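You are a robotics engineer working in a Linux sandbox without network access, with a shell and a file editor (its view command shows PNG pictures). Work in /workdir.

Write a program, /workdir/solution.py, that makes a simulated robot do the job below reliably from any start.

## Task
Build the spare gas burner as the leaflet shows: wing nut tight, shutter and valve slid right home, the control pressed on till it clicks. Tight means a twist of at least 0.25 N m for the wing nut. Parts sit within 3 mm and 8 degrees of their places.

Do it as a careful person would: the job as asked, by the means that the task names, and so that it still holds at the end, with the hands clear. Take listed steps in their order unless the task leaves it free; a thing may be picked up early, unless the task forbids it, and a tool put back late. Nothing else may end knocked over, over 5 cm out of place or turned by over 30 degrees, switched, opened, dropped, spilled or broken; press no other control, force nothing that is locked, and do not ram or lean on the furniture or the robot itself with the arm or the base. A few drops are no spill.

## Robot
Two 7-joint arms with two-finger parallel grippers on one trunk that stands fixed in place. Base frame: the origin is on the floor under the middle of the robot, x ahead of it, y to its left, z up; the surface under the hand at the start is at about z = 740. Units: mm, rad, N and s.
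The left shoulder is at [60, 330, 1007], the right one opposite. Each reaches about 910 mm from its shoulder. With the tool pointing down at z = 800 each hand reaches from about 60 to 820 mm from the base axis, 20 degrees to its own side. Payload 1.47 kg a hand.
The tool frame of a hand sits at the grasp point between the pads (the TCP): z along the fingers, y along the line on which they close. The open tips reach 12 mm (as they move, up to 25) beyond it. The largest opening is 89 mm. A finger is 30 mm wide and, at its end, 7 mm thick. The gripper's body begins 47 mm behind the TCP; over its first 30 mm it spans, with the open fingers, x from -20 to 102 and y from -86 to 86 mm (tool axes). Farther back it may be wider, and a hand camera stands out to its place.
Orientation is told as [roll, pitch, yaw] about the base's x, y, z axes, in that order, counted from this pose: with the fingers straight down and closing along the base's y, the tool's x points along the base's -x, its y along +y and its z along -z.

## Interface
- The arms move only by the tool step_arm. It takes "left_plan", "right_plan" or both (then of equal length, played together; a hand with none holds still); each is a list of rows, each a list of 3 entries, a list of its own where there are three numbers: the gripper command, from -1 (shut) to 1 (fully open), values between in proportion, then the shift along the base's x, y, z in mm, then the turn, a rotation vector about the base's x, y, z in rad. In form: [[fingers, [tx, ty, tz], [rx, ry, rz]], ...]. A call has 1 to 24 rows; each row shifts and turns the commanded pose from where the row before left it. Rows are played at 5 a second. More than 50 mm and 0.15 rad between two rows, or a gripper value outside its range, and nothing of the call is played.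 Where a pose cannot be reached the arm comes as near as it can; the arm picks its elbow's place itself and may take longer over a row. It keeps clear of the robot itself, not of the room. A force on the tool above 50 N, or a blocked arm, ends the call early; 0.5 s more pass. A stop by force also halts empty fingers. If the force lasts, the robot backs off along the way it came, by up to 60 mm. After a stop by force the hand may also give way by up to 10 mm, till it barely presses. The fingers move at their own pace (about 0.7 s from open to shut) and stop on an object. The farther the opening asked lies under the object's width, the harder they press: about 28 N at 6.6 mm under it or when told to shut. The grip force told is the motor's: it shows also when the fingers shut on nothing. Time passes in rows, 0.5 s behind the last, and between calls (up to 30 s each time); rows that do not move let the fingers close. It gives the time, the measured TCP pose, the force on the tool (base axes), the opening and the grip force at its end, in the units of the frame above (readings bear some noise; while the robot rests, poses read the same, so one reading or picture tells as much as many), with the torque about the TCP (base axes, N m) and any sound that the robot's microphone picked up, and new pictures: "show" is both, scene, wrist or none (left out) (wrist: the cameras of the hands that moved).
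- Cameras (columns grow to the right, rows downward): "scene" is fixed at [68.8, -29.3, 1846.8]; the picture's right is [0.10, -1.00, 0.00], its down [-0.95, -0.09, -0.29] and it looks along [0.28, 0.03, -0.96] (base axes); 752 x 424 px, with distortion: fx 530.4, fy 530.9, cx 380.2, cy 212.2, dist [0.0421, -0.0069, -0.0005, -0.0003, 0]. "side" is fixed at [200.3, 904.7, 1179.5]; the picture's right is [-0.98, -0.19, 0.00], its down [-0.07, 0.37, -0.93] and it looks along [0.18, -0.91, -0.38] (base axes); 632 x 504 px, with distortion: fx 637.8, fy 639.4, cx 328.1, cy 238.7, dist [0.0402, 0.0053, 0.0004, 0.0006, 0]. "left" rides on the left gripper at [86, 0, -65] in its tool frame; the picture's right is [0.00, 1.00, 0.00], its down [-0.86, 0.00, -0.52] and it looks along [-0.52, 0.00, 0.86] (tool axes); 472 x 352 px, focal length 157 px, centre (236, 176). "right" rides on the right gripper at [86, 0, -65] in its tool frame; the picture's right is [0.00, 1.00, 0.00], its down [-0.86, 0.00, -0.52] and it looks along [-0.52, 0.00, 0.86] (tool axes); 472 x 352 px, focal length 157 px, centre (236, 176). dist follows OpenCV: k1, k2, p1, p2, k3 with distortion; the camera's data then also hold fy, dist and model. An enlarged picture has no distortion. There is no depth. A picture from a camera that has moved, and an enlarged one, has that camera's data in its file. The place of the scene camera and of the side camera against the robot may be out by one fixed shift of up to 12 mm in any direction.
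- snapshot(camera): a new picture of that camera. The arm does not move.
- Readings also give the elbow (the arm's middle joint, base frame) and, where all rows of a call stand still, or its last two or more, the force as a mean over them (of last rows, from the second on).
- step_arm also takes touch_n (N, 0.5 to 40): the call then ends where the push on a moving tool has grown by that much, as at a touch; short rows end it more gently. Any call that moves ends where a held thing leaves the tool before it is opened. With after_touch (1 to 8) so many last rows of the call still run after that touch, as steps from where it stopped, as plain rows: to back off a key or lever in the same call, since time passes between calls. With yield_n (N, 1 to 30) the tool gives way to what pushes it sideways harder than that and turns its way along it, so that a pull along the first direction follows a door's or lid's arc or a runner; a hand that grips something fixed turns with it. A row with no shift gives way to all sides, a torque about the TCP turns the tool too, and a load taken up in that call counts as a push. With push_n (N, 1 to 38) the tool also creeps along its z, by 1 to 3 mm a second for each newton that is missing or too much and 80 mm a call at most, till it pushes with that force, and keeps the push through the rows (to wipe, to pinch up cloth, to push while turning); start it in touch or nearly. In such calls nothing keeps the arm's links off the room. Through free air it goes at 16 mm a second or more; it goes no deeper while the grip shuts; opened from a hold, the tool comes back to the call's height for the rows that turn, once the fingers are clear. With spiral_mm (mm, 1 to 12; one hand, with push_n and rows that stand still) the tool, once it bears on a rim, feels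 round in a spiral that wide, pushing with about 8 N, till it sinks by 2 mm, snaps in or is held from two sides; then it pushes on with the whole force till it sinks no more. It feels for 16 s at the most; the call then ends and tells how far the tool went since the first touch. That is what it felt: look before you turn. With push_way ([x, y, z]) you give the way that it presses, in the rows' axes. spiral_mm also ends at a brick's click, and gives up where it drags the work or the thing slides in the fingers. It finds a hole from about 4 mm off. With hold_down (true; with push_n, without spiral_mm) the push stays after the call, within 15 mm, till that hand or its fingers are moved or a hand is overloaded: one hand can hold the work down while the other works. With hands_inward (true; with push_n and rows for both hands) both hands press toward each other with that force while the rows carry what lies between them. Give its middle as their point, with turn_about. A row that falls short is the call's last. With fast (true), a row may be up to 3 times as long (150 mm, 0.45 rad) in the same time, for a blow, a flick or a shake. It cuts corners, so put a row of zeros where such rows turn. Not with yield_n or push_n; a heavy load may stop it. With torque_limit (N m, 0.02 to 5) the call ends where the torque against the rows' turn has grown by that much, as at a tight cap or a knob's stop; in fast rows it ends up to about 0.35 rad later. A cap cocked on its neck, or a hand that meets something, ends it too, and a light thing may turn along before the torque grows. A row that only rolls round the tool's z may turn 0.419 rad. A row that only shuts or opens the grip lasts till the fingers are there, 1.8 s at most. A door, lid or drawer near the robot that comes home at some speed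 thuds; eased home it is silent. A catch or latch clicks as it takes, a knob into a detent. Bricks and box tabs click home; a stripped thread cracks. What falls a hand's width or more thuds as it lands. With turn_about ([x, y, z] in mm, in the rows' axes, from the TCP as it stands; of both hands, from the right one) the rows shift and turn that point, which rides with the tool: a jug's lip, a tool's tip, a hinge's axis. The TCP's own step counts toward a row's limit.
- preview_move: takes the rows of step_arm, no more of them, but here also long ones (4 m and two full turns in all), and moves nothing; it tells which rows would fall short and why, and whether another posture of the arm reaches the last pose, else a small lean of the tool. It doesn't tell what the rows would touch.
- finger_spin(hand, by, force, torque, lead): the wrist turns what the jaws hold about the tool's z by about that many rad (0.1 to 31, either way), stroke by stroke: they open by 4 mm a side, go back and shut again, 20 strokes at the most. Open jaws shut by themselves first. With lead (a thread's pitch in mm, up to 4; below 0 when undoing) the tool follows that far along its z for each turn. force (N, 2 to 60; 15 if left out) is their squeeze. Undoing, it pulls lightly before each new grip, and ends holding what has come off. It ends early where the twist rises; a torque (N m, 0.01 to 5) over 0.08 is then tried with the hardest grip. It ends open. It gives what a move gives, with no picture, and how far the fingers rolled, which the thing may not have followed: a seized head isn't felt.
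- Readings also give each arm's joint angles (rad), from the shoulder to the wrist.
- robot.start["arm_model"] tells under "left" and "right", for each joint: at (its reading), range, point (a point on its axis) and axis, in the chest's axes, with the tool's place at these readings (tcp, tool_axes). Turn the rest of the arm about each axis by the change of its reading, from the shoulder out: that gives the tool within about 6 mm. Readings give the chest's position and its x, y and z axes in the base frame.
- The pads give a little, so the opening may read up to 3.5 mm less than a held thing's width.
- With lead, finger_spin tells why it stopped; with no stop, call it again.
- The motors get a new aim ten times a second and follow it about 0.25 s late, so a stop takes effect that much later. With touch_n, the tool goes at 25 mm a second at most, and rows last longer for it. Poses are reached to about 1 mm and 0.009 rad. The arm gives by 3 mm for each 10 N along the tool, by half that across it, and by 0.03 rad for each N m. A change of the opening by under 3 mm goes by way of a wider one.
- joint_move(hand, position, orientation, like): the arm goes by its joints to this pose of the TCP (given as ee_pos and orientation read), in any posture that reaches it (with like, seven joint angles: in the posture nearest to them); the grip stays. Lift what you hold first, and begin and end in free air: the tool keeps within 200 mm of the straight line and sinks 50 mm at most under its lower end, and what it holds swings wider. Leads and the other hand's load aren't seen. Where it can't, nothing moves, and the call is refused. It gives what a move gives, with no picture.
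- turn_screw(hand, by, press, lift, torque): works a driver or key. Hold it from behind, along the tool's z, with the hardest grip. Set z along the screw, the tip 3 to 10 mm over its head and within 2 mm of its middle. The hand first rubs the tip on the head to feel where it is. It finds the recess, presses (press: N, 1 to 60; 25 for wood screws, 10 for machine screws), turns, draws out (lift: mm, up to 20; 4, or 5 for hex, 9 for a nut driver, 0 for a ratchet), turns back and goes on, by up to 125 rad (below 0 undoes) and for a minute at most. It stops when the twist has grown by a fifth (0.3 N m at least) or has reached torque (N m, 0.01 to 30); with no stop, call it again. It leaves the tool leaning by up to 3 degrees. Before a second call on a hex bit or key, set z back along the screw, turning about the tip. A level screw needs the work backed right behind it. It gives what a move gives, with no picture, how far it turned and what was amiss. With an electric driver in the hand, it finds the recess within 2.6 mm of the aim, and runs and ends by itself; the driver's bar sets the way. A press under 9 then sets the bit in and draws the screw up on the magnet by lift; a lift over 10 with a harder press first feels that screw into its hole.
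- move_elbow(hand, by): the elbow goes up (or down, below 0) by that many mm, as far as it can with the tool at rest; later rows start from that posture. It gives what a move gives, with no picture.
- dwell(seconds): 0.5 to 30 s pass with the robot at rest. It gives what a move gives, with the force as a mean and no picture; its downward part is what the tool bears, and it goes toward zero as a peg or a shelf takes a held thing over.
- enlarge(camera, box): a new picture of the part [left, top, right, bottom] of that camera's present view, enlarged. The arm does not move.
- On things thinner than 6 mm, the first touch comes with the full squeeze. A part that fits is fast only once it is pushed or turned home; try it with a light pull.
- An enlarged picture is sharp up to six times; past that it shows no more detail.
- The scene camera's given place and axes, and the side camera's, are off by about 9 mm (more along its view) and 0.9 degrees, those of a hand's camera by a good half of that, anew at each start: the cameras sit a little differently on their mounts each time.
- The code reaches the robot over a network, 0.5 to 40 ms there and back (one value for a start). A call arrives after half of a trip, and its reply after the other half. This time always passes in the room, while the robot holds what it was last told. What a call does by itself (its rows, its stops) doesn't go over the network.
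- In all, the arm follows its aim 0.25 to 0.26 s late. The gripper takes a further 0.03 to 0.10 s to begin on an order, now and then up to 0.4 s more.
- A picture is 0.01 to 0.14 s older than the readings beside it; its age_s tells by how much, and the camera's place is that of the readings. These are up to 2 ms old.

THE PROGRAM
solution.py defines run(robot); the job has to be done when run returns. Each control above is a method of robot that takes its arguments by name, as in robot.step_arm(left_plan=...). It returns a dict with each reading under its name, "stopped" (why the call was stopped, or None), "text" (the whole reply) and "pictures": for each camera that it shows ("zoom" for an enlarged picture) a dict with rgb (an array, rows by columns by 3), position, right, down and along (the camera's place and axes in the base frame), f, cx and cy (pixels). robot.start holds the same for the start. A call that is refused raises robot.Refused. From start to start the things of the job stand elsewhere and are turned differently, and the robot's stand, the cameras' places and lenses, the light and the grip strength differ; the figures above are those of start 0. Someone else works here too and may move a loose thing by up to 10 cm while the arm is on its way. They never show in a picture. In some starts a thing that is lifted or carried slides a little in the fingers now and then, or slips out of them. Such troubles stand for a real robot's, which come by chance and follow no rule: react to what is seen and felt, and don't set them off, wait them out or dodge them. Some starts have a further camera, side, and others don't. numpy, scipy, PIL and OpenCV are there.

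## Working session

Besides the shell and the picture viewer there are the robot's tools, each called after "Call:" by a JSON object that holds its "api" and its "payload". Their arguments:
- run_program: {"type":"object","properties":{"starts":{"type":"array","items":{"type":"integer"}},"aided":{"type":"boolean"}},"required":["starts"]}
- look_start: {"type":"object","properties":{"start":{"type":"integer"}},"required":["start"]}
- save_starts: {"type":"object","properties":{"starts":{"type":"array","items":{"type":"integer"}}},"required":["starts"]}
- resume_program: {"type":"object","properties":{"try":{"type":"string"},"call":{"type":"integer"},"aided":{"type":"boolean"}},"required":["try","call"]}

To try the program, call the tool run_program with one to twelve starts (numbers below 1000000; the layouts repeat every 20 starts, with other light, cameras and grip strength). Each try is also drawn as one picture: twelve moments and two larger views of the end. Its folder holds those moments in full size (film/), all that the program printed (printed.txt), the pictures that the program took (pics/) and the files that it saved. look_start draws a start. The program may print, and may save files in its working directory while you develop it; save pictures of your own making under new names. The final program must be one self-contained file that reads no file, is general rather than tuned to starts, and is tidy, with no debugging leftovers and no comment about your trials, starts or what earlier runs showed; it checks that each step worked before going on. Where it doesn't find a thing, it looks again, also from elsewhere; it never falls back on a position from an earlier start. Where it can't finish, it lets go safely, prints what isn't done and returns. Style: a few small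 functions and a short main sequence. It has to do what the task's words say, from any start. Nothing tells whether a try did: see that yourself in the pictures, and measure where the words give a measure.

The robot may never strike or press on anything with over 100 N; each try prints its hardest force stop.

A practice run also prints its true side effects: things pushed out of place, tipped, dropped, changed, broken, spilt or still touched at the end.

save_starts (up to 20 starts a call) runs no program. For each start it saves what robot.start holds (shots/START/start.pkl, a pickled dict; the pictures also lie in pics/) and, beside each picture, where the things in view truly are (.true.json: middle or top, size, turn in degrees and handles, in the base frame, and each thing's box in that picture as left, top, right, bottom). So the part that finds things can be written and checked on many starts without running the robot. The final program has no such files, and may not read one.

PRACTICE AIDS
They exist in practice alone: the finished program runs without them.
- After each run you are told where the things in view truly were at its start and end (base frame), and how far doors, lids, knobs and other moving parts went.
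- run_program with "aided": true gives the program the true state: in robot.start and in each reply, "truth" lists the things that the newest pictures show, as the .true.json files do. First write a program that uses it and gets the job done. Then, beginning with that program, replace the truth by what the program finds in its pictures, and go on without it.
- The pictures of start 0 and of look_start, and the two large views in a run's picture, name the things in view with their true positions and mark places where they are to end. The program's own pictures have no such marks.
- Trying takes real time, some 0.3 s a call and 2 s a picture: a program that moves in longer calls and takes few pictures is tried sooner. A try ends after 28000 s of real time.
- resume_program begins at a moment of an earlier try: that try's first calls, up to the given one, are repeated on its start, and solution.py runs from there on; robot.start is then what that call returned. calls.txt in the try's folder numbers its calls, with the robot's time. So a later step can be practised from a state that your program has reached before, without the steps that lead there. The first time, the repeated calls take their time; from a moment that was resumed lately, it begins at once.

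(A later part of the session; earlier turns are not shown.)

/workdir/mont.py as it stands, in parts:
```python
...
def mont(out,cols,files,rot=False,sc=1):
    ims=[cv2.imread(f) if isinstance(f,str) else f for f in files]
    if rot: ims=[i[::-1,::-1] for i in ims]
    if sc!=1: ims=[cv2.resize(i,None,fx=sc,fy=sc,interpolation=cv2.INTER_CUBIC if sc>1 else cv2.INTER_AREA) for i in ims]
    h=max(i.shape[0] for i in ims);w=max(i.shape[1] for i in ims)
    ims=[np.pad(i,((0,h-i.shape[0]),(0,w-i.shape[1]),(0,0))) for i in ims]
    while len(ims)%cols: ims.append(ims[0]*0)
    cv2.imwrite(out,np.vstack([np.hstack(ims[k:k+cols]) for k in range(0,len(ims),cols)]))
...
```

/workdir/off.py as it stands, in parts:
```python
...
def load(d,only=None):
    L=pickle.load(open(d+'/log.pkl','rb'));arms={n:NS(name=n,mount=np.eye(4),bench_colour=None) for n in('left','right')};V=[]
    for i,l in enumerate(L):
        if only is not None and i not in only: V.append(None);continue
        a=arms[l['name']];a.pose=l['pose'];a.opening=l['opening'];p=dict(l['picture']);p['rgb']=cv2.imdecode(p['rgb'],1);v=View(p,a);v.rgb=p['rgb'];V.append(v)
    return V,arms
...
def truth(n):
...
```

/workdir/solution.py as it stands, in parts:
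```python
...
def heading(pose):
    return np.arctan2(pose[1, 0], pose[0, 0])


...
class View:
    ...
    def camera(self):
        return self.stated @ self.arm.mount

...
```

```bash
cd /workdir && ls && cat src/a_geom.py src/b_parts.py
```

```text
base0.py
dev_log.py
dump.py
fg.py
he.py
he0.pkl
he1.pkl
he2.pkl
mont.py
o1.txt
o2.txt
off.py
pics
pm.py
pm2.py
pm3.py
runs
shots
solution.py
src
start0
t_search.py
tri.py
v.py
"""Builds the gas burner of the leaflet.

Every part is described by a small 3-D model whose edges are fitted to the pictures of the hand cameras:
on the bench, in the fingers and at its place. Poses are 4 x 4 matrices, lengths are mm, angles rad.
"""
import itertools

import cv2
import numpy as np
from scipy.spatial.transform import Rotation

PI = np.pi


# ---------------------------------------------------------------- poses

def shift(x=0.0, y=0.0, z=0.0):
    pose = np.eye(4)
    pose[:3, 3] = x, y, z
    return pose


def turn(x=0.0, y=0.0, z=0.0):
    pose = np.eye(4)
    pose[:3, :3] = cv2.Rodrigues(np.array([x, y, z], float))[0]
    return pose


def inverse(pose):
    return np.linalg.inv(pose)


def carry(pose, points):
    return np.asarray(points, float) @ pose[:3, :3].T + pose[:3, 3]


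def nudged(pose, step):
    """The pose shifted by step[:3] and turned about its own origin by step[3:], both in base axes."""
    moved = turn(*step[3:6]) @ pose
    moved[:3, 3] = pose[:3, 3] + step[:3]
    return moved


def step_between(start, goal):
    rotation = Rotation.from_matrix(goal[:3, :3] @ start[:3, :3].T)
    return np.r_[goal[:3, 3] - start[:3, 3], rotation.as_rotvec()]


def heading(pose):
    return np.arctan2(pose[1, 0], pose[0, 0])


def wrapped(angle):
    return (angle + PI) % (2 * PI) - PI


def length(vectors):
    return np.linalg.norm(vectors, axis=-1)


def unit(vectors):
    return vectors / (length(vectors)[..., None] + 1e-12)


# ---------------------------------------------------------------- shapes

def lathe(profile, sides=40, pose=np.eye(4)):
    """A solid turned about z from (radius, height) pairs, as a stack of rings."""
    angle = (np.arange(sides) + 0.5) * 2 * PI / sides
    grow = np.sqrt(2) if sides == 4 else 1 + (PI / sides) ** 2 / 3
    return carry(pose, [np.c_[grow * r * np.cos(angle), grow * r * np.sin(angle), np.full(sides, z)]
                        for r, z in profile])


def slab(outline, y0, y1):
    """A solid drawn along y from a convex, anticlockwise outline of (x, z) pairs."""
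    outline = np.array(outline, float)
    middle = np.broadcast_to(outline.mean(0), outline.shape)
    return np.array([np.insert(ring, 1, y, axis=1)
                     for ring, y in ((middle, y1), (outline, y1), (outline, y0), (middle, y0))])


def block(x0, x1, y0, y1, z0, z1):
    return slab([(x0, z0), (x1, z0), (x1, z1), (x0, z1)], y0, y1)


class Shape:
    """Triangles of some solids, and points along their edges with the two faces that meet there."""

    def __init__(self, solids, spacing=2.0):
        triangles, edges = [], []
        for a in solids:
            b, d = np.roll(a, -1, 1), np.roll(a, -1, 0)
            c = np.roll(b, -1, 0)
            normal = unit(np.cross(c - a, d - b))
            triangles += [np.stack(t, 2).reshape(-1, 3, 3) for t in ((a, b, c), (a, c, d))]
            edges += [np.stack((a, end, normal, np.roll(normal, 1, axis)), 2).reshape(-1, 4, 3)
                      for end, axis in ((b, 0), (d, 1))]
        triangles, self.edges = np.concatenate(triangles), np.concatenate(edges)
        normals = np.cross(triangles[:, 1] - triangles[:, 0], triangles[:, 2] - triangles[:, 0])
        real = length(normals) > 1e-6
        self.triangles, self.normals = triangles[real], unit(normals[real])
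        self.levels = np.sum(self.normals * self.triangles[:, 0], 1)
        self.corners = np.unique(self.triangles.reshape(-1, 3), axis=0)
        self.middle = (self.corners.min(0) + self.corners.max(0)) / 2
        self.radius = length(self.corners - self.middle).max()
        bend = np.sum(self.edges[:, 2] * self.edges[:, 3], 1)
        sizes = length(self.edges[:, 1] - self.edges[:, 0]) * (bend < 0.9999)
        ends = np.cumsum(sizes)
        marks = np.arange(spacing / 2, ends[-1], spacing)
        self.edge_of = np.searchsorted(ends, marks)
        self.share = 1 - (ends[self.edge_of] - marks) / sizes[self.edge_of]
        start, end, self.left, self.right = self.edges[self.edge_of].transpose(1, 0, 2)
        self.points, self.tangents = start + (end - start) * self.share[:, None], unit(end - start)
        self.sharp = bend[self.edge_of] < 0.85

    def cast(self, eye, points):
        """For rays from the eye to the points: the first triangle met (or -1), and how far before the point."""
        facing = np.flatnonzero(self.normals @ eye - self.levels > 1e-3)
        if not len(facing) or not len(points):
            return np.full(len(points), -1), np.full(len(points), -np.inf)
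        to_weights = np.linalg.inv(self.triangles[facing] - eye).astype(np.float32)
        rays = (points - eye).astype(np.float32)
        a, b, c = (rays @ np.ascontiguousarray(to_weights[:, :, k].T) for k in range(3))
        nearness = (a + b + c) * (np.minimum(np.minimum(a, b), c) > -1e-5)
        first, best = nearness.argmax(1), nearness.max(1)
        return np.where(best > 0, facing[first], -1), length(rays) * (1 - 1 / np.maximum(best, 1e-6))

    def visible_edges(self, eye):
        """The edge points that show from the eye, and which of them stand against the background."""
        left, right = (np.sum(n * (eye - self.points), 1) > 0 for n in (self.left, self.right))
        chosen = np.flatnonzero((left != right) | (self.sharp & left))
        chosen = chosen[self.cast(eye, self.points[chosen])[1] < 0.7]
        points = self.points[chosen]
        aside = 0.5 * unit(np.cross(self.tangents[chosen], points - eye))
        one, other = self.cast(eye, points + aside)[0], self.cast(eye, points - aside)[0]
        outline = (one < 0) | (other < 0)
        flush = ((np.sum(self.normals[one] * self.normals[other], 1) > 0.95)
                 & (np.abs(self.levels[one] - self.levels[other]) < 0.6))
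        shown = outline | ~flush
        return chosen[shown], outline[shown]


# ---------------------------------------------------------------- the parts

ALONG_X = turn(y=PI / 2)
SOCKETS = [turn(z=PI / 4 + k * PI / 2) @ shift(112) for k in range(4)]
HOLDER_SLOTS = [shift(0, y, 6.2) @ turn(y=-0.03) for y in (-66, -22, 22, 66)]


def stand_solids():
    solids = [block(-89.7, 195.2, -21.8, 21.8, 36, 40), block(-21.9, 21.9, -89.7, 89.7, 36, 40),
              lathe([(0, 40), (3.9, 40), (3.9, 113.4), (3, 116.3), (0, 116.3)], 16),
              block(131.5, 135, -12, 12, 40, 47.6)]
    for k, socket in enumerate(SOCKETS):
        solids += [carry(turn(z=k * PI / 2), block(72.8, 89.7, -80, 80, 22.8, 40)),
                   lathe([(0, 3), (10.2, 3), (10.2, 69.4), (7.2, 69.4), (7.2, 40), (0, 40)], 4, socket),
                   lathe([(0, 0), (13.8, 0), (13.8, 3), (0, 3)], 14, socket)]
    for side in (1, -1):
        solids += [block(135.2, 195.2, 14.8 * side - 2.1, 14.8 * side + 2.1, 40, 47.7),
                   block(91.4, 105.2, 10.8 * side - 2.1, 10.8 * side + 2.1, 40, 49.8)]
    return solids


def shield_solids():
    angle = np.radians(np.r_[np.linspace(13.2, 346.8, 46), 346.81, 360, 373.19])
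    low, top = np.r_[np.zeros(46), np.full(3, 45.6)], np.full(49, 59.8)
    return [np.array([np.c_[r * np.cos(angle), r * np.sin(angle), z]
                      for r, z in ((72.3, low), (75.2, low), (75.2, top), (72.3, top))])]


def holder_solids():
    return [block(-55, 15, -85, 85, 0, 6)] + [
        lathe([(7, 6), (11, 6), (11, 40), (7, 40)], 4, shift(0, slot[1, 3])) for slot in HOLDER_SLOTS]


WING = slab([(6.8, 3), (14.2, 3.5), (19.5, 12.1), (17.6, 19), (12.5, 18.7), (6.8, 10.3)], -1.8, 1.8)
SOLIDS = {
    "stand": stand_solids(),
    "drip pan": [lathe([(5, 0), (57, 0), (62.4, 13.7), (59.2, 13.7), (56.7, 2.6), (5, 2.6)], 48)],
    "casting": [lathe([(4.9, 13.5), (38, 13.5), (38, 38.9), (32, 38.9), (32, 16.9), (4.9, 16.9)]),
                lathe([(0, 36), (10.5, 36), (10.5, 104.8), (15, 109.6), (15, 113.4), (11.9, 113.4),
                       (11.9, 134.7), (0, 134.7)], 24, shift(z=26.7) @ ALONG_X),
                block(92.7, 104.3, -7.2, 7.2, 0, 17)],
    "flame ring": [lathe([(27.3, 0), (31, 0), (31, 5.7), (39.7, 5.7), (39.7, 17.3), (27.3, 17.3)])],
    "cap": [lathe([(4.9, 0), (41.2, 0), (41.2, 3), (14.1, 3.9), (14.1, 12.9), (4.9, 12.9)])],
    "wing nut": [lathe([(4.6, 0), (8.1, 0), (8.1, 10.4), (4.6, 10.4)], 24), WING, carry(turn(z=PI), WING)],
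    "wind shield": shield_solids(),
    "shutter": [lathe([(13.6, -9.9), (16, -9.9), (16, 9.9), (13.6, 9.9)], 32, ALONG_X)],
    "shutter rest": [block(-20, 20, -20, 20, 0, 4), block(-20, 20, 11.5, 20, 4, 9.2), block(-20, 20, -20, -11.5, 4, 9.2)],
    "valve": [block(-14.8, 14.8, -11.6, 11.6, 0, 41.6),
              lathe([(0, 41.6), (8, 41.6), (8, 47.7), (3.4, 47.7), (3.4, 58.8), (0, 58.8)], 20),
              lathe([(0, -31), (2.9, -31), (4.9, -29.2), (4.9, -14.8), (0, -14.8)], 16, shift(z=29.7) @ ALONG_X),
              lathe([(0, 14.8), (6.6, 14.8), (6.6, 29.5), (0, 29.5)], 16, shift(z=29.7) @ ALONG_X)],
    "control": [lathe([(0, 0), (15.6, 0), (15.6, 11.5), (15, 11.5), (15, 15.7), (12.8, 17.7), (0, 17.7)], 32)],
    "pot support": [block(-5.9, 5.9, -5.9, 5.9, 0, 73.6),
                    slab([(-57.6, 84.3), (-5.9, 73.6), (5.9, 73.6), (5.9, 93), (-57.6, 93)], -5.9, 5.9)],
    "holder": holder_solids(),
}
SHUTTER_ON_REST = shift(z=21.5)
SOLIDS["shutter on rest"] = SOLIDS["shutter rest"] + [carry(SHUTTER_ON_REST, s) for s in SOLIDS["shutter"]]
SOLIDS["full holder"] = SOLIDS["holder"] + [carry(slot, s) for slot in HOLDER_SLOTS for s in SOLIDS["pot support"]]


def tip_reach(opening):
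    """How far the finger tips reach beyond the TCP: they swing on links of 55 mm."""
    return np.sqrt(55 ** 2 - (opening / 2 - 9) ** 2) - 30


def hand_boxes(opening):
    """Pads, knuckles, links and body of the gripper as (x0, x1, y0, y1, z0, z1) in the tool frame."""
    tip, half = tip_reach(opening), opening / 2
    finger = [(-15, 15, half, half + 7, tip - 37, tip), (-15, 15, half + 2, half + 18, tip - 50, tip - 31),
              (-18, 18, min(half + 2, 20), max(half + 32, 58), -47, tip - 50)]
    return finger + [(x0, x1, -y1, -y0, z0, z1) for x0, x1, y0, y1, z0, z1 in finger] + [
        (-40, 40, -70, 70, -150, -47), (40, 104, -25, 25, -150, -47)]
```

```bash
cd /workdir && cat src/c_vision.py src/d_arm.py dev_log.py off.py mont.py t_search.py
```

```text
# ---------------------------------------------------------------- seeing

ON_BENCH = np.array([30, 30, 1e-3, 1e-5, 1e-5, 0.5])
COLOURS = {
    "bench": lambda red, blue, light: (abs(red) < 0.12) & (abs(blue) < 0.13) & (light > -0.85),
    "dark": lambda red, blue, light: (light < -0.9) & (red < 0.3) | (light < 0) & (blue > 0.12) & (red < 0.1),
    "steel": lambda red, blue, light: (blue > 0.07) & (red < 0.1) & (light > -1.1),
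    "brass": lambda red, blue, light: (blue < -0.13) & (red < 0.35) | (light > 0.15) & (blue < 0.1),
    "wood": lambda red, blue, light: (red > 0.12) & (red < 0.6) & (blue < -0.05),
    "red": lambda red, blue, light: (red > 0.3) & (blue > -0.15),
}


def sample(image, pixels):
    return cv2.remap(image, pixels.astype(np.float32), None, cv2.INTER_LINEAR, borderMode=cv2.BORDER_REPLICATE)


class View:
    """A picture of a hand camera, with the pose of the hand that took it."""

    def __init__(self, picture, arm):
        self.arm, self.tool = arm, arm.pose
        self.fingers = Shape([block(*box) for box in hand_boxes(arm.opening)[:-1]], 1000)
        self.image = cv2.GaussianBlur(np.asarray(picture["rgb"], np.float32), (0, 0), 0.9)
        self.grain = max(3.0 * np.median(length(self.image[::4, 2:] - self.image[::4, :-2])) / 2, 1.5)
        self.f, self.centre = picture["f"], np.array([picture["cx"], picture["cy"]]) - 0.5
        self.stated = shift(*picture["position"])
        self.stated[:3, :3] = Rotation.from_matrix(np.c_[picture["right"], picture["down"], picture["along"]]).as_matrix()

    @property
    def camera(self):
        return self.stated @ self.arm.mount

    def project(self, points):
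        local = carry(inverse(self.camera), points)
        return local[..., :2] / np.maximum(local[..., 2:], 1) * self.f + self.centre

    def shows(self, points, others=()):
        """Which points are in the picture and hidden neither by the fingers nor by the other things."""
        pixels = self.project(points)
        shown = np.all((pixels > 3) & (pixels < np.array(self.image.shape[1::-1]) - 4), 1)
        for shape, pose in [(self.fingers, self.tool), *others]:
            back = inverse(pose)
            shown[shown] = shape.cast(carry(back, self.camera[:3, 3]), carry(back, points[shown]))[1] < 1.5
        return shown

    def match(self, shape, pose, others, spread):
        """Seeks the picture's edges across the shape's, some `spread` mm to each side.

        Gives the edge points, the way across each, how far off the seen edge is (mm) and how clear it is (0 to 1).
        """
        camera = self.camera
        chosen = shape.visible_edges(carry(inverse(pose), camera[:3, 3]))[0]
        chosen = chosen[self.shows(carry(pose, shape.points[chosen]), others)]
        points = carry(pose, shape.points[chosen])
        if not len(points):
            return points, points, np.zeros(0), np.zeros(0)
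        pixels, local = self.project(points), carry(inverse(camera), points)
        along = unit(self.project(points + 0.1 * shape.tangents[chosen] @ pose[:3, :3].T) - pixels)
        across, scale = along[:, ::-1] * [1, -1], self.f / local[:, 2]
        width = np.maximum(spread * scale, 1.2)[:, None]
        steps = np.arange(-int(2.5 * width.max()) - 3, int(2.5 * width.max()) + 4)
        lines = [sample(self.image, (pixels + k * along)[:, None] + steps[:, None] * across[:, None]) for k in (-2, 0, 2)]
        slope = length(sum(lines)[:, 2:] - sum(lines)[:, :-2]) / 6
        before, here, after, steps = slope[:, :-2], slope[:, 1:-1], slope[:, 2:], steps[2:-2]
        square = length(lines[2] - lines[0])[:, 2:-2] / 4 < 0.4 * here
        merit = ((here >= before) & (here > after) & (here > self.grain) & square) * here ** 0.4
        merit = merit * np.exp(-0.5 * (steps / width) ** 2)
        best = np.arange(len(points)), merit.argmax(1)
        before, here, after = before[best], here[best], after[best]
        miss = steps[best[1]] + np.clip(0.5 * (before - after) / (before - 2 * here + after - 1e-6), -0.5, 0.5)
        ways = np.c_[across, -np.sum(across * local[:, :2], 1) / local[:, 2]] @ camera[:3, :3].T
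        return points, ways, miss / scale, (merit[best] > 0) * np.minimum(here / (4 * self.grain), 1)

    def from_above(self, low, high, height, cell):
        """The picture laid on the level plane at that height, and which cells of it are in view."""
        x, y = np.meshgrid(np.arange(low[0], high[0], cell), np.arange(low[1], high[1], cell))
        points = np.dstack([x, y, np.full_like(x, height)])
        pixels = self.project(points)
        blur = 0.4 * cell * self.f / (self.camera[2, 3] - height)
        free = np.ones(self.image.shape[:2], np.float32)
        for triangle in self.project(carry(self.tool, self.fingers.triangles)):
            cv2.fillConvexPoly(free, np.clip(triangle, -9999, 9999).astype(np.int32), 0)
        free[[0, -1]] = free[:, [0, -1]] = 0
        return sample(cv2.GaussianBlur(self.image, (0, 0), blur), pixels), sample(free, pixels) > 0.99

    def tints(self, image):
        """Redness, blueness and lightness against the bench's colour."""
        y = np.clip(self.camera[1, 3], -250, 250)
        colours, shown = self.from_above((330, y - 330), (690, y + 330), BENCH, 10)
        colours = colours[shown]
        bench = np.median(colours[colours[:, 0] >= np.median(colours[:, 0])], 0)
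        red, green, blue = np.moveaxis(np.log((image + 6) / (bench + 6)), -1, 0)
        return red - green, blue - green, green


def trust(miss, clarity, spread):
    return 4 * clarity / (1 + (miss / (0.6 * spread)) ** 2)


def levers(frame, points, ways):
    """How each edge point moves across its edge for a shift along, and a turn about, the frame's axes."""
    return np.c_[ways @ frame[:3, :3], np.cross(points - frame[:3, 3], ways) @ frame[:3, :3]]


def fit(shape, pose, views, others=(), slack=ON_BENCH, frame=None, spread=3.0):
    """Draws the shape onto the pictures' edges; slack is how far it may shift and turn in the frame's axes.

    Gives the pose and the share of its edges that the pictures bear out.
    """
    frame = shift(*pose[:3, 3]) if frame is None else frame
    in_frame, total = inverse(frame) @ pose, np.zeros(6)
    for spread in np.geomspace(spread, 0.6, 4 + int(spread * 1.3)):
        points, ways, miss, clarity = map(np.concatenate, zip(*[v.match(shape, pose, others, spread) for v in views]))
        if len(points) < 20:
            return pose, 0.0
        rows, step = levers(frame, points, ways), np.zeros(6)
        for _ in range(3):
            weighted = rows.T * trust(miss - rows @ step, clarity, spread)
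            step = np.linalg.solve(weighted @ rows + np.diag(slack ** -2.0), weighted @ miss - total / slack ** 2)
        total += step
        pose = frame @ nudged(np.eye(4), total) @ in_frame
    return pose, np.mean((clarity > 0) & (np.abs(miss - rows @ step) < 0.6))


def edge_maps(image, grain):
    """For eight directions, how well an edge of that direction shows at or next to each cell."""
    dx, dy = (cv2.Sobel(image, cv2.CV_32F, *order, scale=1 / 8) for order in ((1, 0), (0, 1)))
    double = np.sum((dx + 1j * dy) ** 2, 2)
    clarity = np.clip((np.sqrt(np.abs(double)) - 0.7 * grain) / 9, 0, 1)
    maps = [clarity * np.maximum(-np.cos(np.angle(double) - k * PI / 4), 0) ** 2 for k in range(8)]
    return np.array([0.7 * cv2.dilate(m, np.ones((3, 3))) + 0.3 * m for m in maps], np.float32)


def template(shape, pose, eye, height):
    """Where the shape's edges, its inside and the bench round it fall on a level plane, seen from the eye."""
    def flat(points):
        rays = carry(pose, points) - eye
        return eye[:2] + rays[:, :2] * (height - eye[2]) / rays[:, 2:]

    local_eye = carry(inverse(pose), eye)
    chosen, outline = shape.visible_edges(local_eye)
    points, tangents = shape.points[chosen], shape.tangents[chosen]
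    along = flat(points + 0.1 * tangents) - flat(points)
    direction = np.round(np.arctan2(along[:, 1], along[:, 0]) * 8 / PI).astype(int) % 8
    aside = unit(np.cross(tangents, points - local_eye))[outline]
    near, far = (np.r_[points[outline] + k * aside, points[outline] - k * aside] for k in shape.radius * np.array([0.05, 0.14]))
    return (flat(points), direction, flat(near[shape.cast(local_eye, near)[0] >= 0]),
            flat(far[shape.cast(local_eye, far)[0] < 0]))


def search(shape, colours, rest, headings, view, low, high):
    """Tries the shape, lying as `rest`, all over an area. Gives (merit, pose) of the best try in each patch."""
    cell, height, eye = max(shape.radius / 20, 1.2), carry(rest, shape.middle)[2], view.camera[:3, 3]
    half = int(np.ceil(max(30, 0.3 * shape.radius) / cell))
    margin = 2 * shape.radius + 2 * half * cell
    origin = np.array(low) - margin
    image, shown = view.from_above(origin, np.array(high) + margin, height, cell)
    tints = view.tints(image)
    own = (np.any([COLOURS[colour](*tints) for colour in colours], 0) & shown).astype(np.float32)
    layers = np.concatenate([edge_maps(image, view.grain), [own, COLOURS["bench"](*tints)]]) * shown
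    window = np.lib.stride_tricks.sliding_window_view(layers, (2 * half + 1,) * 2, (1, 2))

    def mean_at(layer, points):
        x, y = np.clip(np.round((points - origin) / cell).astype(int) - half, 0, np.array(window.shape[2:0:-1]) - 1).T
        return window[layer, y, x].sum(0) / max(len(x), 1)

    size = int(shape.radius / cell)
    promise = cv2.blur(own, (int(1.5 * size),) * 2) * np.minimum(cv2.blur(layers[9], (4 * size,) * 2), 0.5)
    promise = cv2.dilate(promise, np.ones((2 * half + 1,) * 2))
    found = []
    for x, y in itertools.product(*[np.arange(a + half * cell, b + half * cell, 2 * half * cell) for a, b in zip(low, high)]):
        column, row = ((np.array([x, y]) - origin) / cell).astype(int)
        if promise[row, column] < 0.05 or length(eye[:2] - (x, y)) > 1.3 * (eye[2] - height):
            continue
        tries = []
        for angle in headings:
            pose = turn(z=angle) @ rest
            pose[:2, 3] += (x, y) - carry(pose, shape.middle)[:2]
            edge, direction, inside, around = template(shape, pose, eye, height)
            merit = 0.6 * mean_at(direction, edge) + 0.2 * mean_at(8, inside) + 0.2 * mean_at(9, around)
            row, column = np.unravel_index(merit.argmax(), merit.shape)
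            tries.append((merit.max(), shift((column - half) * cell, (row - half) * cell) @ pose))
        found.append(max(tries, key=lambda t: t[0]))
    return found


# ---------------------------------------------------------------- the arms

DOWN = turn(y=PI)
BENCH = 740.0
OPEN = 89.0
STILL = np.zeros(6)


class Arm:
    """One arm with its gripper and camera."""

    def __init__(self, robot, readings, name):
        self.robot, self.readings, self.name = robot, readings, name
        self.side = 1 if name == "left" else -1
        self.shoulder = np.add(robot.start["chest position"], (60, 330 * self.side, 0))
        self.mount, self.asked = np.eye(4), OPEN

    @property
    def pose(self):
        pose = shift(*self.readings[self.name + "_ee_pos"])
        pose[:3, :3] = Rotation.from_euler("xyz", self.readings[self.name + "_orientation"]).as_matrix()
        return pose @ DOWN

    @property
    def opening(self):
        return self.readings[self.name + "_width"]

    def play(self, steps, opening=None, **options):
        """Plays the steps (shift and turn) as rows. Gives the last reply."""
        self.asked = self.asked if opening is None else opening
        grip = float(np.clip(2 * self.asked / OPEN - 1, -1, 1))
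        rows = [[grip, [float(v) for v in step[:3]], [float(v) for v in step[3:]]] for step in steps]
        for first in range(0, len(rows), 24):
            reply = self.robot.step_arm(**{self.name + "_plan": rows[first:first + 24]}, **options)
            self.readings.update(reply)
            if reply["stopped"]:
                break
        return reply

    def bearing(self, pose):
        """The direction and distance of the flange from the shoulder."""
        x, y = (carry(pose, (0, 0, -247)) - self.shoulder)[:2]
        return np.arctan2(y, x), np.hypot(x, y)

    def twist(self, pose):
        """The last joint's angle, 0 to 2 pi: its stops lie where the camera faces the shoulder."""
        return self.side * (heading(pose @ DOWN) - self.bearing(pose)[0]) % (2 * PI)

    def steps_between(self, start, goal):
        """Rows along a straight line; the hand turns the way round that keeps off the last joint's stops."""
        yaws = [self.bearing(p)[0] + self.side * self.twist(p) for p in (start, goal)]
        leans = [step_between(DOWN, turn(z=-yaw) @ p)[3:] for yaw, p in zip(yaws, (start, goal))]
        travel = goal[:3, 3] - start[:3, 3]
        count = int(max(length(travel) / 40, (abs(yaws[1] - yaws[0]) + length(leans[1] - leans[0])) / 0.14)) + 1
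        poses = [shift(*start[:3, 3] + s * travel) @ turn(z=yaws[0] + s * (yaws[1] - yaws[0]))
                 @ turn(*leans[0] + s * (leans[1] - leans[0])) @ DOWN for s in np.linspace(0, 1, count + 1)]
        return [step_between(a, b) for a, b in itertools.pairwise(poses)]

    def move(self, *goals, opening=None):
        poses = [self.pose, *goals]
        return self.play([s for a, b in itertools.pairwise(poses) for s in self.steps_between(a, b)] + [STILL], opening)

    def enlarged(self, box):
        return self.robot.enlarge(camera=self.name, box=[int(v) for v in box])["pictures"]["zoom"]

    def panorama(self):
        """The camera's whole view, put together from four enlarged pictures."""
        whole = self.robot.snapshot(camera=self.name)["pictures"][self.name]
        rows, columns = whole["rgb"].shape[:2]
        image = cv2.resize(whole["rgb"], None, fx=2, fy=2)
        for left, top in itertools.product((0, columns // 2), (0, rows // 2)):
            tile = self.enlarged((left, top, left + columns // 2, top + rows // 2))
            scale = 2 * whole["f"] / tile["f"]
            place = [[scale, 0, 2 * whole["cx"] - 0.5 - scale * (tile["cx"] - 0.5)],
                     [0, scale, 2 * whole["cy"] - 0.5 - scale * (tile["cy"] - 0.5)]]
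            warped = cv2.warpAffine(tile["rgb"], np.array(place), (2 * columns, 2 * rows), borderMode=cv2.BORDER_REPLICATE)
            quarter = np.s_[2 * top:2 * top + rows, 2 * left:2 * left + columns]
            image[quarter] = np.minimum(warped[quarter] * (image[quarter].mean() / warped[quarter].mean()), 255)
        return View(dict(tile, rgb=image, f=2 * whole["f"], cx=2 * whole["cx"], cy=2 * whole["cy"]), self)

import pickle, time
LOG=[]
_vi=View.__init__
def _vinit(self,picture,arm):
    _vi(self,picture,arm)
    p=dict(picture);p['rgb']=cv2.imencode('.png',np.asarray(p['rgb']))[1]
    self.no=len(LOG);LOG.append(dict(picture=p,name=arm.name,pose=arm.pose,opening=arm.opening))
View.__init__=_vinit
np.set_printoptions(suppress=True,linewidth=170,precision=3)
import os
os.environ['OMP_NUM_THREADS']=os.environ['OPENBLAS_NUM_THREADS']='1'
import glob,pickle,json,sys,time
from types import SimpleNamespace as NS
from mont import mont
for f in sorted(glob.glob('/workdir/src/*.py')): exec(open(f).read())
np.set_printoptions(suppress=True,linewidth=170,precision=3)
def load(d,only=None):
    L=pickle.load(open(d+'/log.pkl','rb'));arms={n:NS(name=n,mount=np.eye(4),bench_colour=None) for n in('left','right')};V=[]
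    for i,l in enumerate(L):
        if only is not None and i not in only: V.append(None);continue
        a=arms[l['name']];a.pose=l['pose'];a.opening=l['opening'];p=dict(l['picture']);p['rgb']=cv2.imdecode(p['rgb'],1);v=View(p,a);v.rgb=p['rgb'];V.append(v)
    return V,arms
def draw(v,things,im=None):
    im=v.rgb[:,:,::-1].copy() if im is None else im
    for sh,pose in things:
        i=sh.visible_edges(carry(inverse(pose),v.camera[:3,3]))[0]
        for q in v.project(carry(pose,sh.points[i])): cv2.circle(im,tuple((np.clip(q,-999,9999)*16).astype(int)),10,(0,255,0),-1,cv2.LINE_AA,4)
    return im
def truth(n):
    T={}
    for f in glob.glob(f'/workdir/shots/{n%20}/pics/*.true.json'):
        for t in json.load(open(f))['things']: T[t['name']]=t
    out={}
    for k,nm,dx,dy in[('stand','burner stand',-51,0),('drip pan',)*2+(0,0),('casting','burner casting',-48.4,0),('flame ring',)*2+(0,0),('cap','burner cap',0,0),('wing nut',)*2+(0,0),('wind shield',)*2+(0,0),('shutter on rest','shutter rest',0,0),('valve','gas valve',0,0),('control','gas control',0,0),('full holder','support holder',20,-90)]:
        if nm in T: t=T[nm];out[k]=shift(*t['centre'][:2],740)@turn(z=np.radians(t['yaw']+dy))@shift(dx)
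    return out
import sys,cv2,numpy as np
def mont(out,cols,files,rot=False,sc=1):
    ims=[cv2.imread(f) if isinstance(f,str) else f for f in files]
    if rot: ims=[i[::-1,::-1] for i in ims]
    if sc!=1: ims=[cv2.resize(i,None,fx=sc,fy=sc,interpolation=cv2.INTER_CUBIC if sc>1 else cv2.INTER_AREA) for i in ims]
    h=max(i.shape[0] for i in ims);w=max(i.shape[1] for i in ims)
    ims=[np.pad(i,((0,h-i.shape[0]),(0,w-i.shape[1]),(0,0))) for i in ims]
    while len(ims)%cols: ims.append(ims[0]*0)
    cv2.imwrite(out,np.vstack([np.hstack(ims[k:k+cols]) for k in range(0,len(ims),cols)]))
if __name__=='__main__':
    a=sys.argv
    mont(a[1],int(a[2]),a[5:],a[3]=='r',float(a[4]))
from off import *
K={'stand':(['dark'],1),'drip pan':(['steel'],0),'casting':(['dark'],1),'flame ring':(['brass'],0),'cap':(['dark'],0),'wing nut':(['steel','dark'],2),'wind shield':(['red'],1),'shutter on rest':(['wood','steel'],2),'valve':(['brass'],1),'control':(['red','dark'],0),'full holder':(['wood','dark'],1)}
SH={k:Shape(SOLIDS[k],Shape(SOLIDS[k]).radius/14) for k in K}
for d in sys.argv[1:]:
    n=int(d.split('start')[1]);V,_=load(d,range(6));V=V[:6];tr=truth(n);print(d)
    for k,(col,sym) in K.items():
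        t=time.time();H=np.arange(0,2*PI/sym,PI/18) if sym else [0];C=[]
        for i,v in enumerate(V): C+=[(m,p,i) for m,p in search(SH[k],col,shift(z=740),H,v,(210,-650),(820,620))]
        C.sort(key=lambda c:-c[0]);ok=lambda c:length(c[1][:3,3]-tr[k][:3,3])<15
        far=lambda c:length(carry(c[1],SH[k].middle)-carry(tr[k],SH[k].middle))>1.3*SH[k].radius
        s=f'  {k:16}'
        for c in([c for c in C if ok(c)][:1]+[c for c in C if far(c)][:1]):
            p,sc=fit(SH[k],c[1],[V[c[2]]],slack=np.array([30,30,6,.01,.01,.5]),spread=5);s+=f" {'T' if ok(c) else 'F'} {c[0]:.2f} fit {sc:.2f} yaw {np.degrees(wrapped((heading(p)-heading(tr[k]))*sym)):4.0f} |"
        print(s,c[1][:2,3].round(),len(C),round(time.time()-t,1))
```

```bash
cd /workdir && cat > /tmp/a.py <<'E'
from off import *
V,_=load('runs/007_start1',range(6))
mont('/tmp/m.png',2,[v.rgb[:,:,::-1] for v in V[:6]],False,0.9)
for v in V[:6]: print(v.arm.name,v.camera[:3,3],v.camera[:3,2])
for n in range(20):
    t=truth(n); print(n,{k[:9]:(int(p[0,3]),int(p[1,3]),int(np.degrees(heading(p)))) for k,p in t.items()}.values())
print(t.keys())
E
PYTHONPATH=. python /tmp/a.py; tail -40 solution.py
```

```text
        poses = [self.pose, *goals]
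        return self.play([s for a, b in itertools.pairwise(poses) for s in self.steps_between(a, b)] + [STILL], opening)

    def enlarged(self, box):
        return self.robot.enlarge(camera=self.name, box=[int(v) for v in box])["pictures"]["zoom"]

    def panorama(self):
        """The camera's whole view, put together from four enlarged pictures."""
        whole = self.robot.start["pictures"][self.name]
        rows, columns = whole["rgb"].shape[:2]
        image = np.zeros((2 * rows, 2 * columns, 3), np.uint8)
        for left, top in itertools.product((0, columns // 2), (0, rows // 2)):
            tile = self.enlarged((left, top, left + columns // 2, top + rows // 2))
            scale = 2 * whole["f"] / tile["f"]
            place = [[scale, 0, 2 * whole["cx"] - 0.5 - scale * (tile["cx"] - 0.5)],
                     [0, scale, 2 * whole["cy"] - 0.5 - scale * (tile["cy"] - 0.5)]]
            warped = cv2.warpAffine(tile["rgb"], np.array(place), (2 * columns, 2 * rows), borderMode=cv2.BORDER_REPLICATE)
            quarter = np.s_[2 * top:2 * top + rows, 2 * left:2 * left + columns]
            image[quarter] = warped[quarter]
        return View(dict(tile, rgb=image, f=2 * whole["f"], cx=2 * whole["cx"], cy=2 * whole["cy"]), self)

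import pickle, time
LOG=[]
_vi=View.__init__
def _vinit(self,picture,arm):
    _vi(self,picture,arm)
    p=dict(picture);p['rgb']=cv2.imencode('.png',np.asarray(p['rgb']))[1]
    self.no=len(LOG);LOG.append(dict(picture=p,name=arm.name,pose=arm.pose,opening=arm.opening))
View.__init__=_vinit
np.set_printoptions(suppress=True,linewidth=170,precision=3)
def run(robot):
    rd=dict(robot.start);arms=[Arm(robot,rd,n) for n in('left','right')]
    park=lambda a:shift(350,560*a.side,1020)@turn(z=a.side*1.9)@DOWN
    for a in arms:
        a.play([np.r_[0,0,0,0,0,a.side*.4]]*3);a.move(park(a));print(rd[a.name+'_joint angles'],a.twist(a.pose)-PI)
    for a in arms:
        for y in(320,100,-120):
            r=a.move(shift(480,(y+86)*a.side,1025)@turn(z=a.side*PI/2)@DOWN);print(r['stopped'],a.pose[:3,3],rd[a.name+'_joint angles'],a.twist(a.pose)-PI);a.panorama()
        a.move(park(a))
    pickle.dump(LOG,open('log.pkl','wb'))Traceback (most recent call last):
  File "/tmp/a.py", line 1, in <module>
    from off import *
  File "/workdir/off.py", line 5, in <module>
    from mont import mont
  File "/workdir/mont.py", line 1, in <module>
    import sys,cv2,numpy as np
ModuleNotFoundError: No module named 'cv2'
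```

View /tmp/m.png

```text
The path /tmp/m.png does not exist. Please provide a valid path.
```

View /workdir/start0/pics/000_side.png

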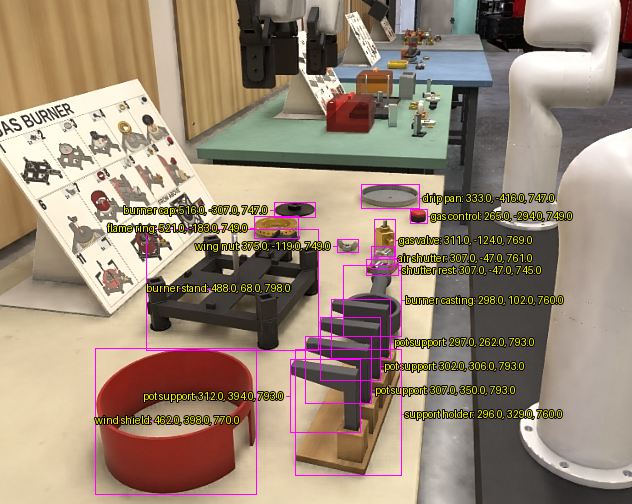

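```bash
cd /workdir && cp /tmp/a.py t_a.py && python t_a.py
```

```text
left [ 479.   322.9 1089.7] [-0.003  0.523 -0.852]
left [ 479.6   99.  1090.5] [ 0.002  0.515 -0.857]
left [ 484.8 -119.3 1088.6] [-0.001  0.517 -0.856]
right [ 482.  -318.  1090.9] [ 0.002 -0.516 -0.856]
right [ 481.   -99.1 1088. ] [ 0.002 -0.516 -0.856]
right [ 481.3  119.3 1093.6] [-0.003 -0.516 -0.857]
0 dict_values([(494, 118, -97), (333, -416, 153), (298, 150, -90), (521, -183, 145), (516, -307, -3), (375, -119, -12), (462, 398, 168), (307, -47, -106), (311, -124, -59), (265, -294, 161), (276, 331, 174)])
1 dict_values([(620, 18, -87), (492, -460, -73), (425, 55, -90), (606, -239, 0), (647, -459, -143), (672, -362, -158), (739, 269, -35), (454, -139, -84), (468, -219, 59), (412, -295, -65), (457, 244, -166)])
2 dict_values([(487, -101, 88), (401, -393, 123), (254, 111, -63), (658, -265, 100), (545, -347, -178), (389, -241, -74), (506, 390, -143), (272, -80, -67), (334, -216, 64), (274, -184, 69)])
3 dict_values([(565, 20, -83), (398, -365, -86), (390, 145, -89), (576, -269, 3), (568, -403, 82), (444, -256, -167), (614, 371, 29), (367, -43, -81), (430, -159, -80), (369, -203, -107), (386, 348, 163)])
4 dict_values([(558, 116, -98), (419, -384, 2), (330, 168, -91), (598, -170, -91), (573, -332, 10), (393, -225, 17), (556, 373, 38), (344, -24, -128), (405, -146, -121), (339, -139, -74), (312, 327, -175)])
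5 dict_values([(470, 53, -86), (339, -344, 1), (308, 123, -91), (547, -257, 3), (478, -399, 171), (468, -195, 151), (537, 381, -105), (313, -99, -123), (356, -203, -102), (276, -237, -111), (292, 293, -159)])
6 dict_values([(582, -3, -88), (498, -359, -97), (413, 56, -88), (686, -270, 94), (719, -468, 8), (730, -173, 63), (660, 276, -17), (450, -120, -90), (426, -193, -55), (388, -270, 92), (415, 224, -175)])
7 dict_values([(549, -38, -86), (418, -505, -81), (316, 15, 62), (648, -367, -161), (525, -341, 123), (397, -356, -102), (556, 303, -112), (336, -168, -112), (406, -210, 77), (400, -281, -33), (346, 269, 173)])
8 dict_values([(537, 91, -90), (389, -273, -92), (347, 69, 74), (646, -278, 177), (525, -293, 114), (510, -149, -56), (574, 311, -116), (388, -25, -107), (370, -155, 33), (290, -255, -16), (362, 425, 153)])
9 dict_values([(499, 82, -86), (338, -300, 72), (273, 216, -106), (509, -182, -84), (533, -303, 75), (346, -173, -81), (576, 328, -19), (289, 39, -92), (295, -91, 38), (278, -180, -25), (287, 364, -159)])
10 dict_values([(502, 121, -90), (318, -400, -3), (331, 265, -110), (561, -208, -68), (469, -358, -19), (348, -175, 84), (537, 366, -89), (274, -6, -89), (350, -113, 159), (410, -259, -110)])
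11 dict_values([(492, 36, -97), (463, -408, -119), (303, 176, -86), (574, -256, -79), (606, -443, 89), (480, -266, 98), (579, 358, 93), (301, -70, -94), (267, -149, 114), (328, -252, -25), (359, 350, -163)])
12 dict_values([(503, -2, -85), (336, -483, -94), (311, 22, -84), (476, -308, -124), (550, -529, -147), (394, -329, 85), (490, 280, 69), (333, -282, -86), (289, -361, -63), (293, 185, 171)])
13 dict_values([(500, 2, 90), (310, -329, -99), (325, 223, -85), (499, -175, 7), (540, -351, -48), (347, -108, -170), (556, 387, 143), (298, 43, -71), (358, -10, -98), (370, -173, -10), (325, 373, -178)])
14 dict_values([(500, 90, -88), (291, -339, -93), (305, 166, -72), (489, -207, 174), (465, -409, 111), (419, -300, 110), (476, 324, 178), (303, -108, -83), (381, -217, 139), (364, -123, -72), (314, 361, -180)])
15 dict_values([(545, -18, -91), (373, -443, -157), (341, 76, -94), (597, -283, -112), (552, -511, -149), (483, -311, -78), (588, 215, 170), (399, -107, -66), (401, -184, -90), (359, -262, -34), (317, 235, 171)])
16 dict_values([(513, 161, -88), (416, -394, 176), (280, 205, -91), (597, -264, -111), (592, -385, -112), (351, -128, -149), (526, 411, -64), (318, -70, -72), (370, 5, -68), (427, -133, 158), (309, 423, 172)])
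17 dict_values([(536, 62, -83), (416, -484, -13), (330, 184, -92), (665, -260, 172), (588, -447, 18), (584, -234, 85), (574, 297, -45), (396, -134, -90), (511, -200, -102), (416, -348, -2), (343, 325, -170)])
18 dict_values([(547, 118, -96), (381, -287, -74), (350, 100, 78), (598, -188, -79), (588, -336, 99), (486, -155, -21), (628, 460, 35), (370, -22, -107), (347, -90, 0), (408, -146, 104), (337, 382, -175)])
19 dict_values([(623, 82, -86), (435, -357, 180), (433, 176, -85), (721, -207, 88), (515, -204, -13), (584, -333, -70), (732, 363, -7), (464, -2, -96), (455, -82, 14), (425, -168, -10), (452, 381, -155)])
dict_keys(['stand', 'drip pan', 'casting', 'flame ring', 'cap', 'wing nut', 'wind shield', 'shutter on rest', 'valve', 'control', 'full holder'])
```

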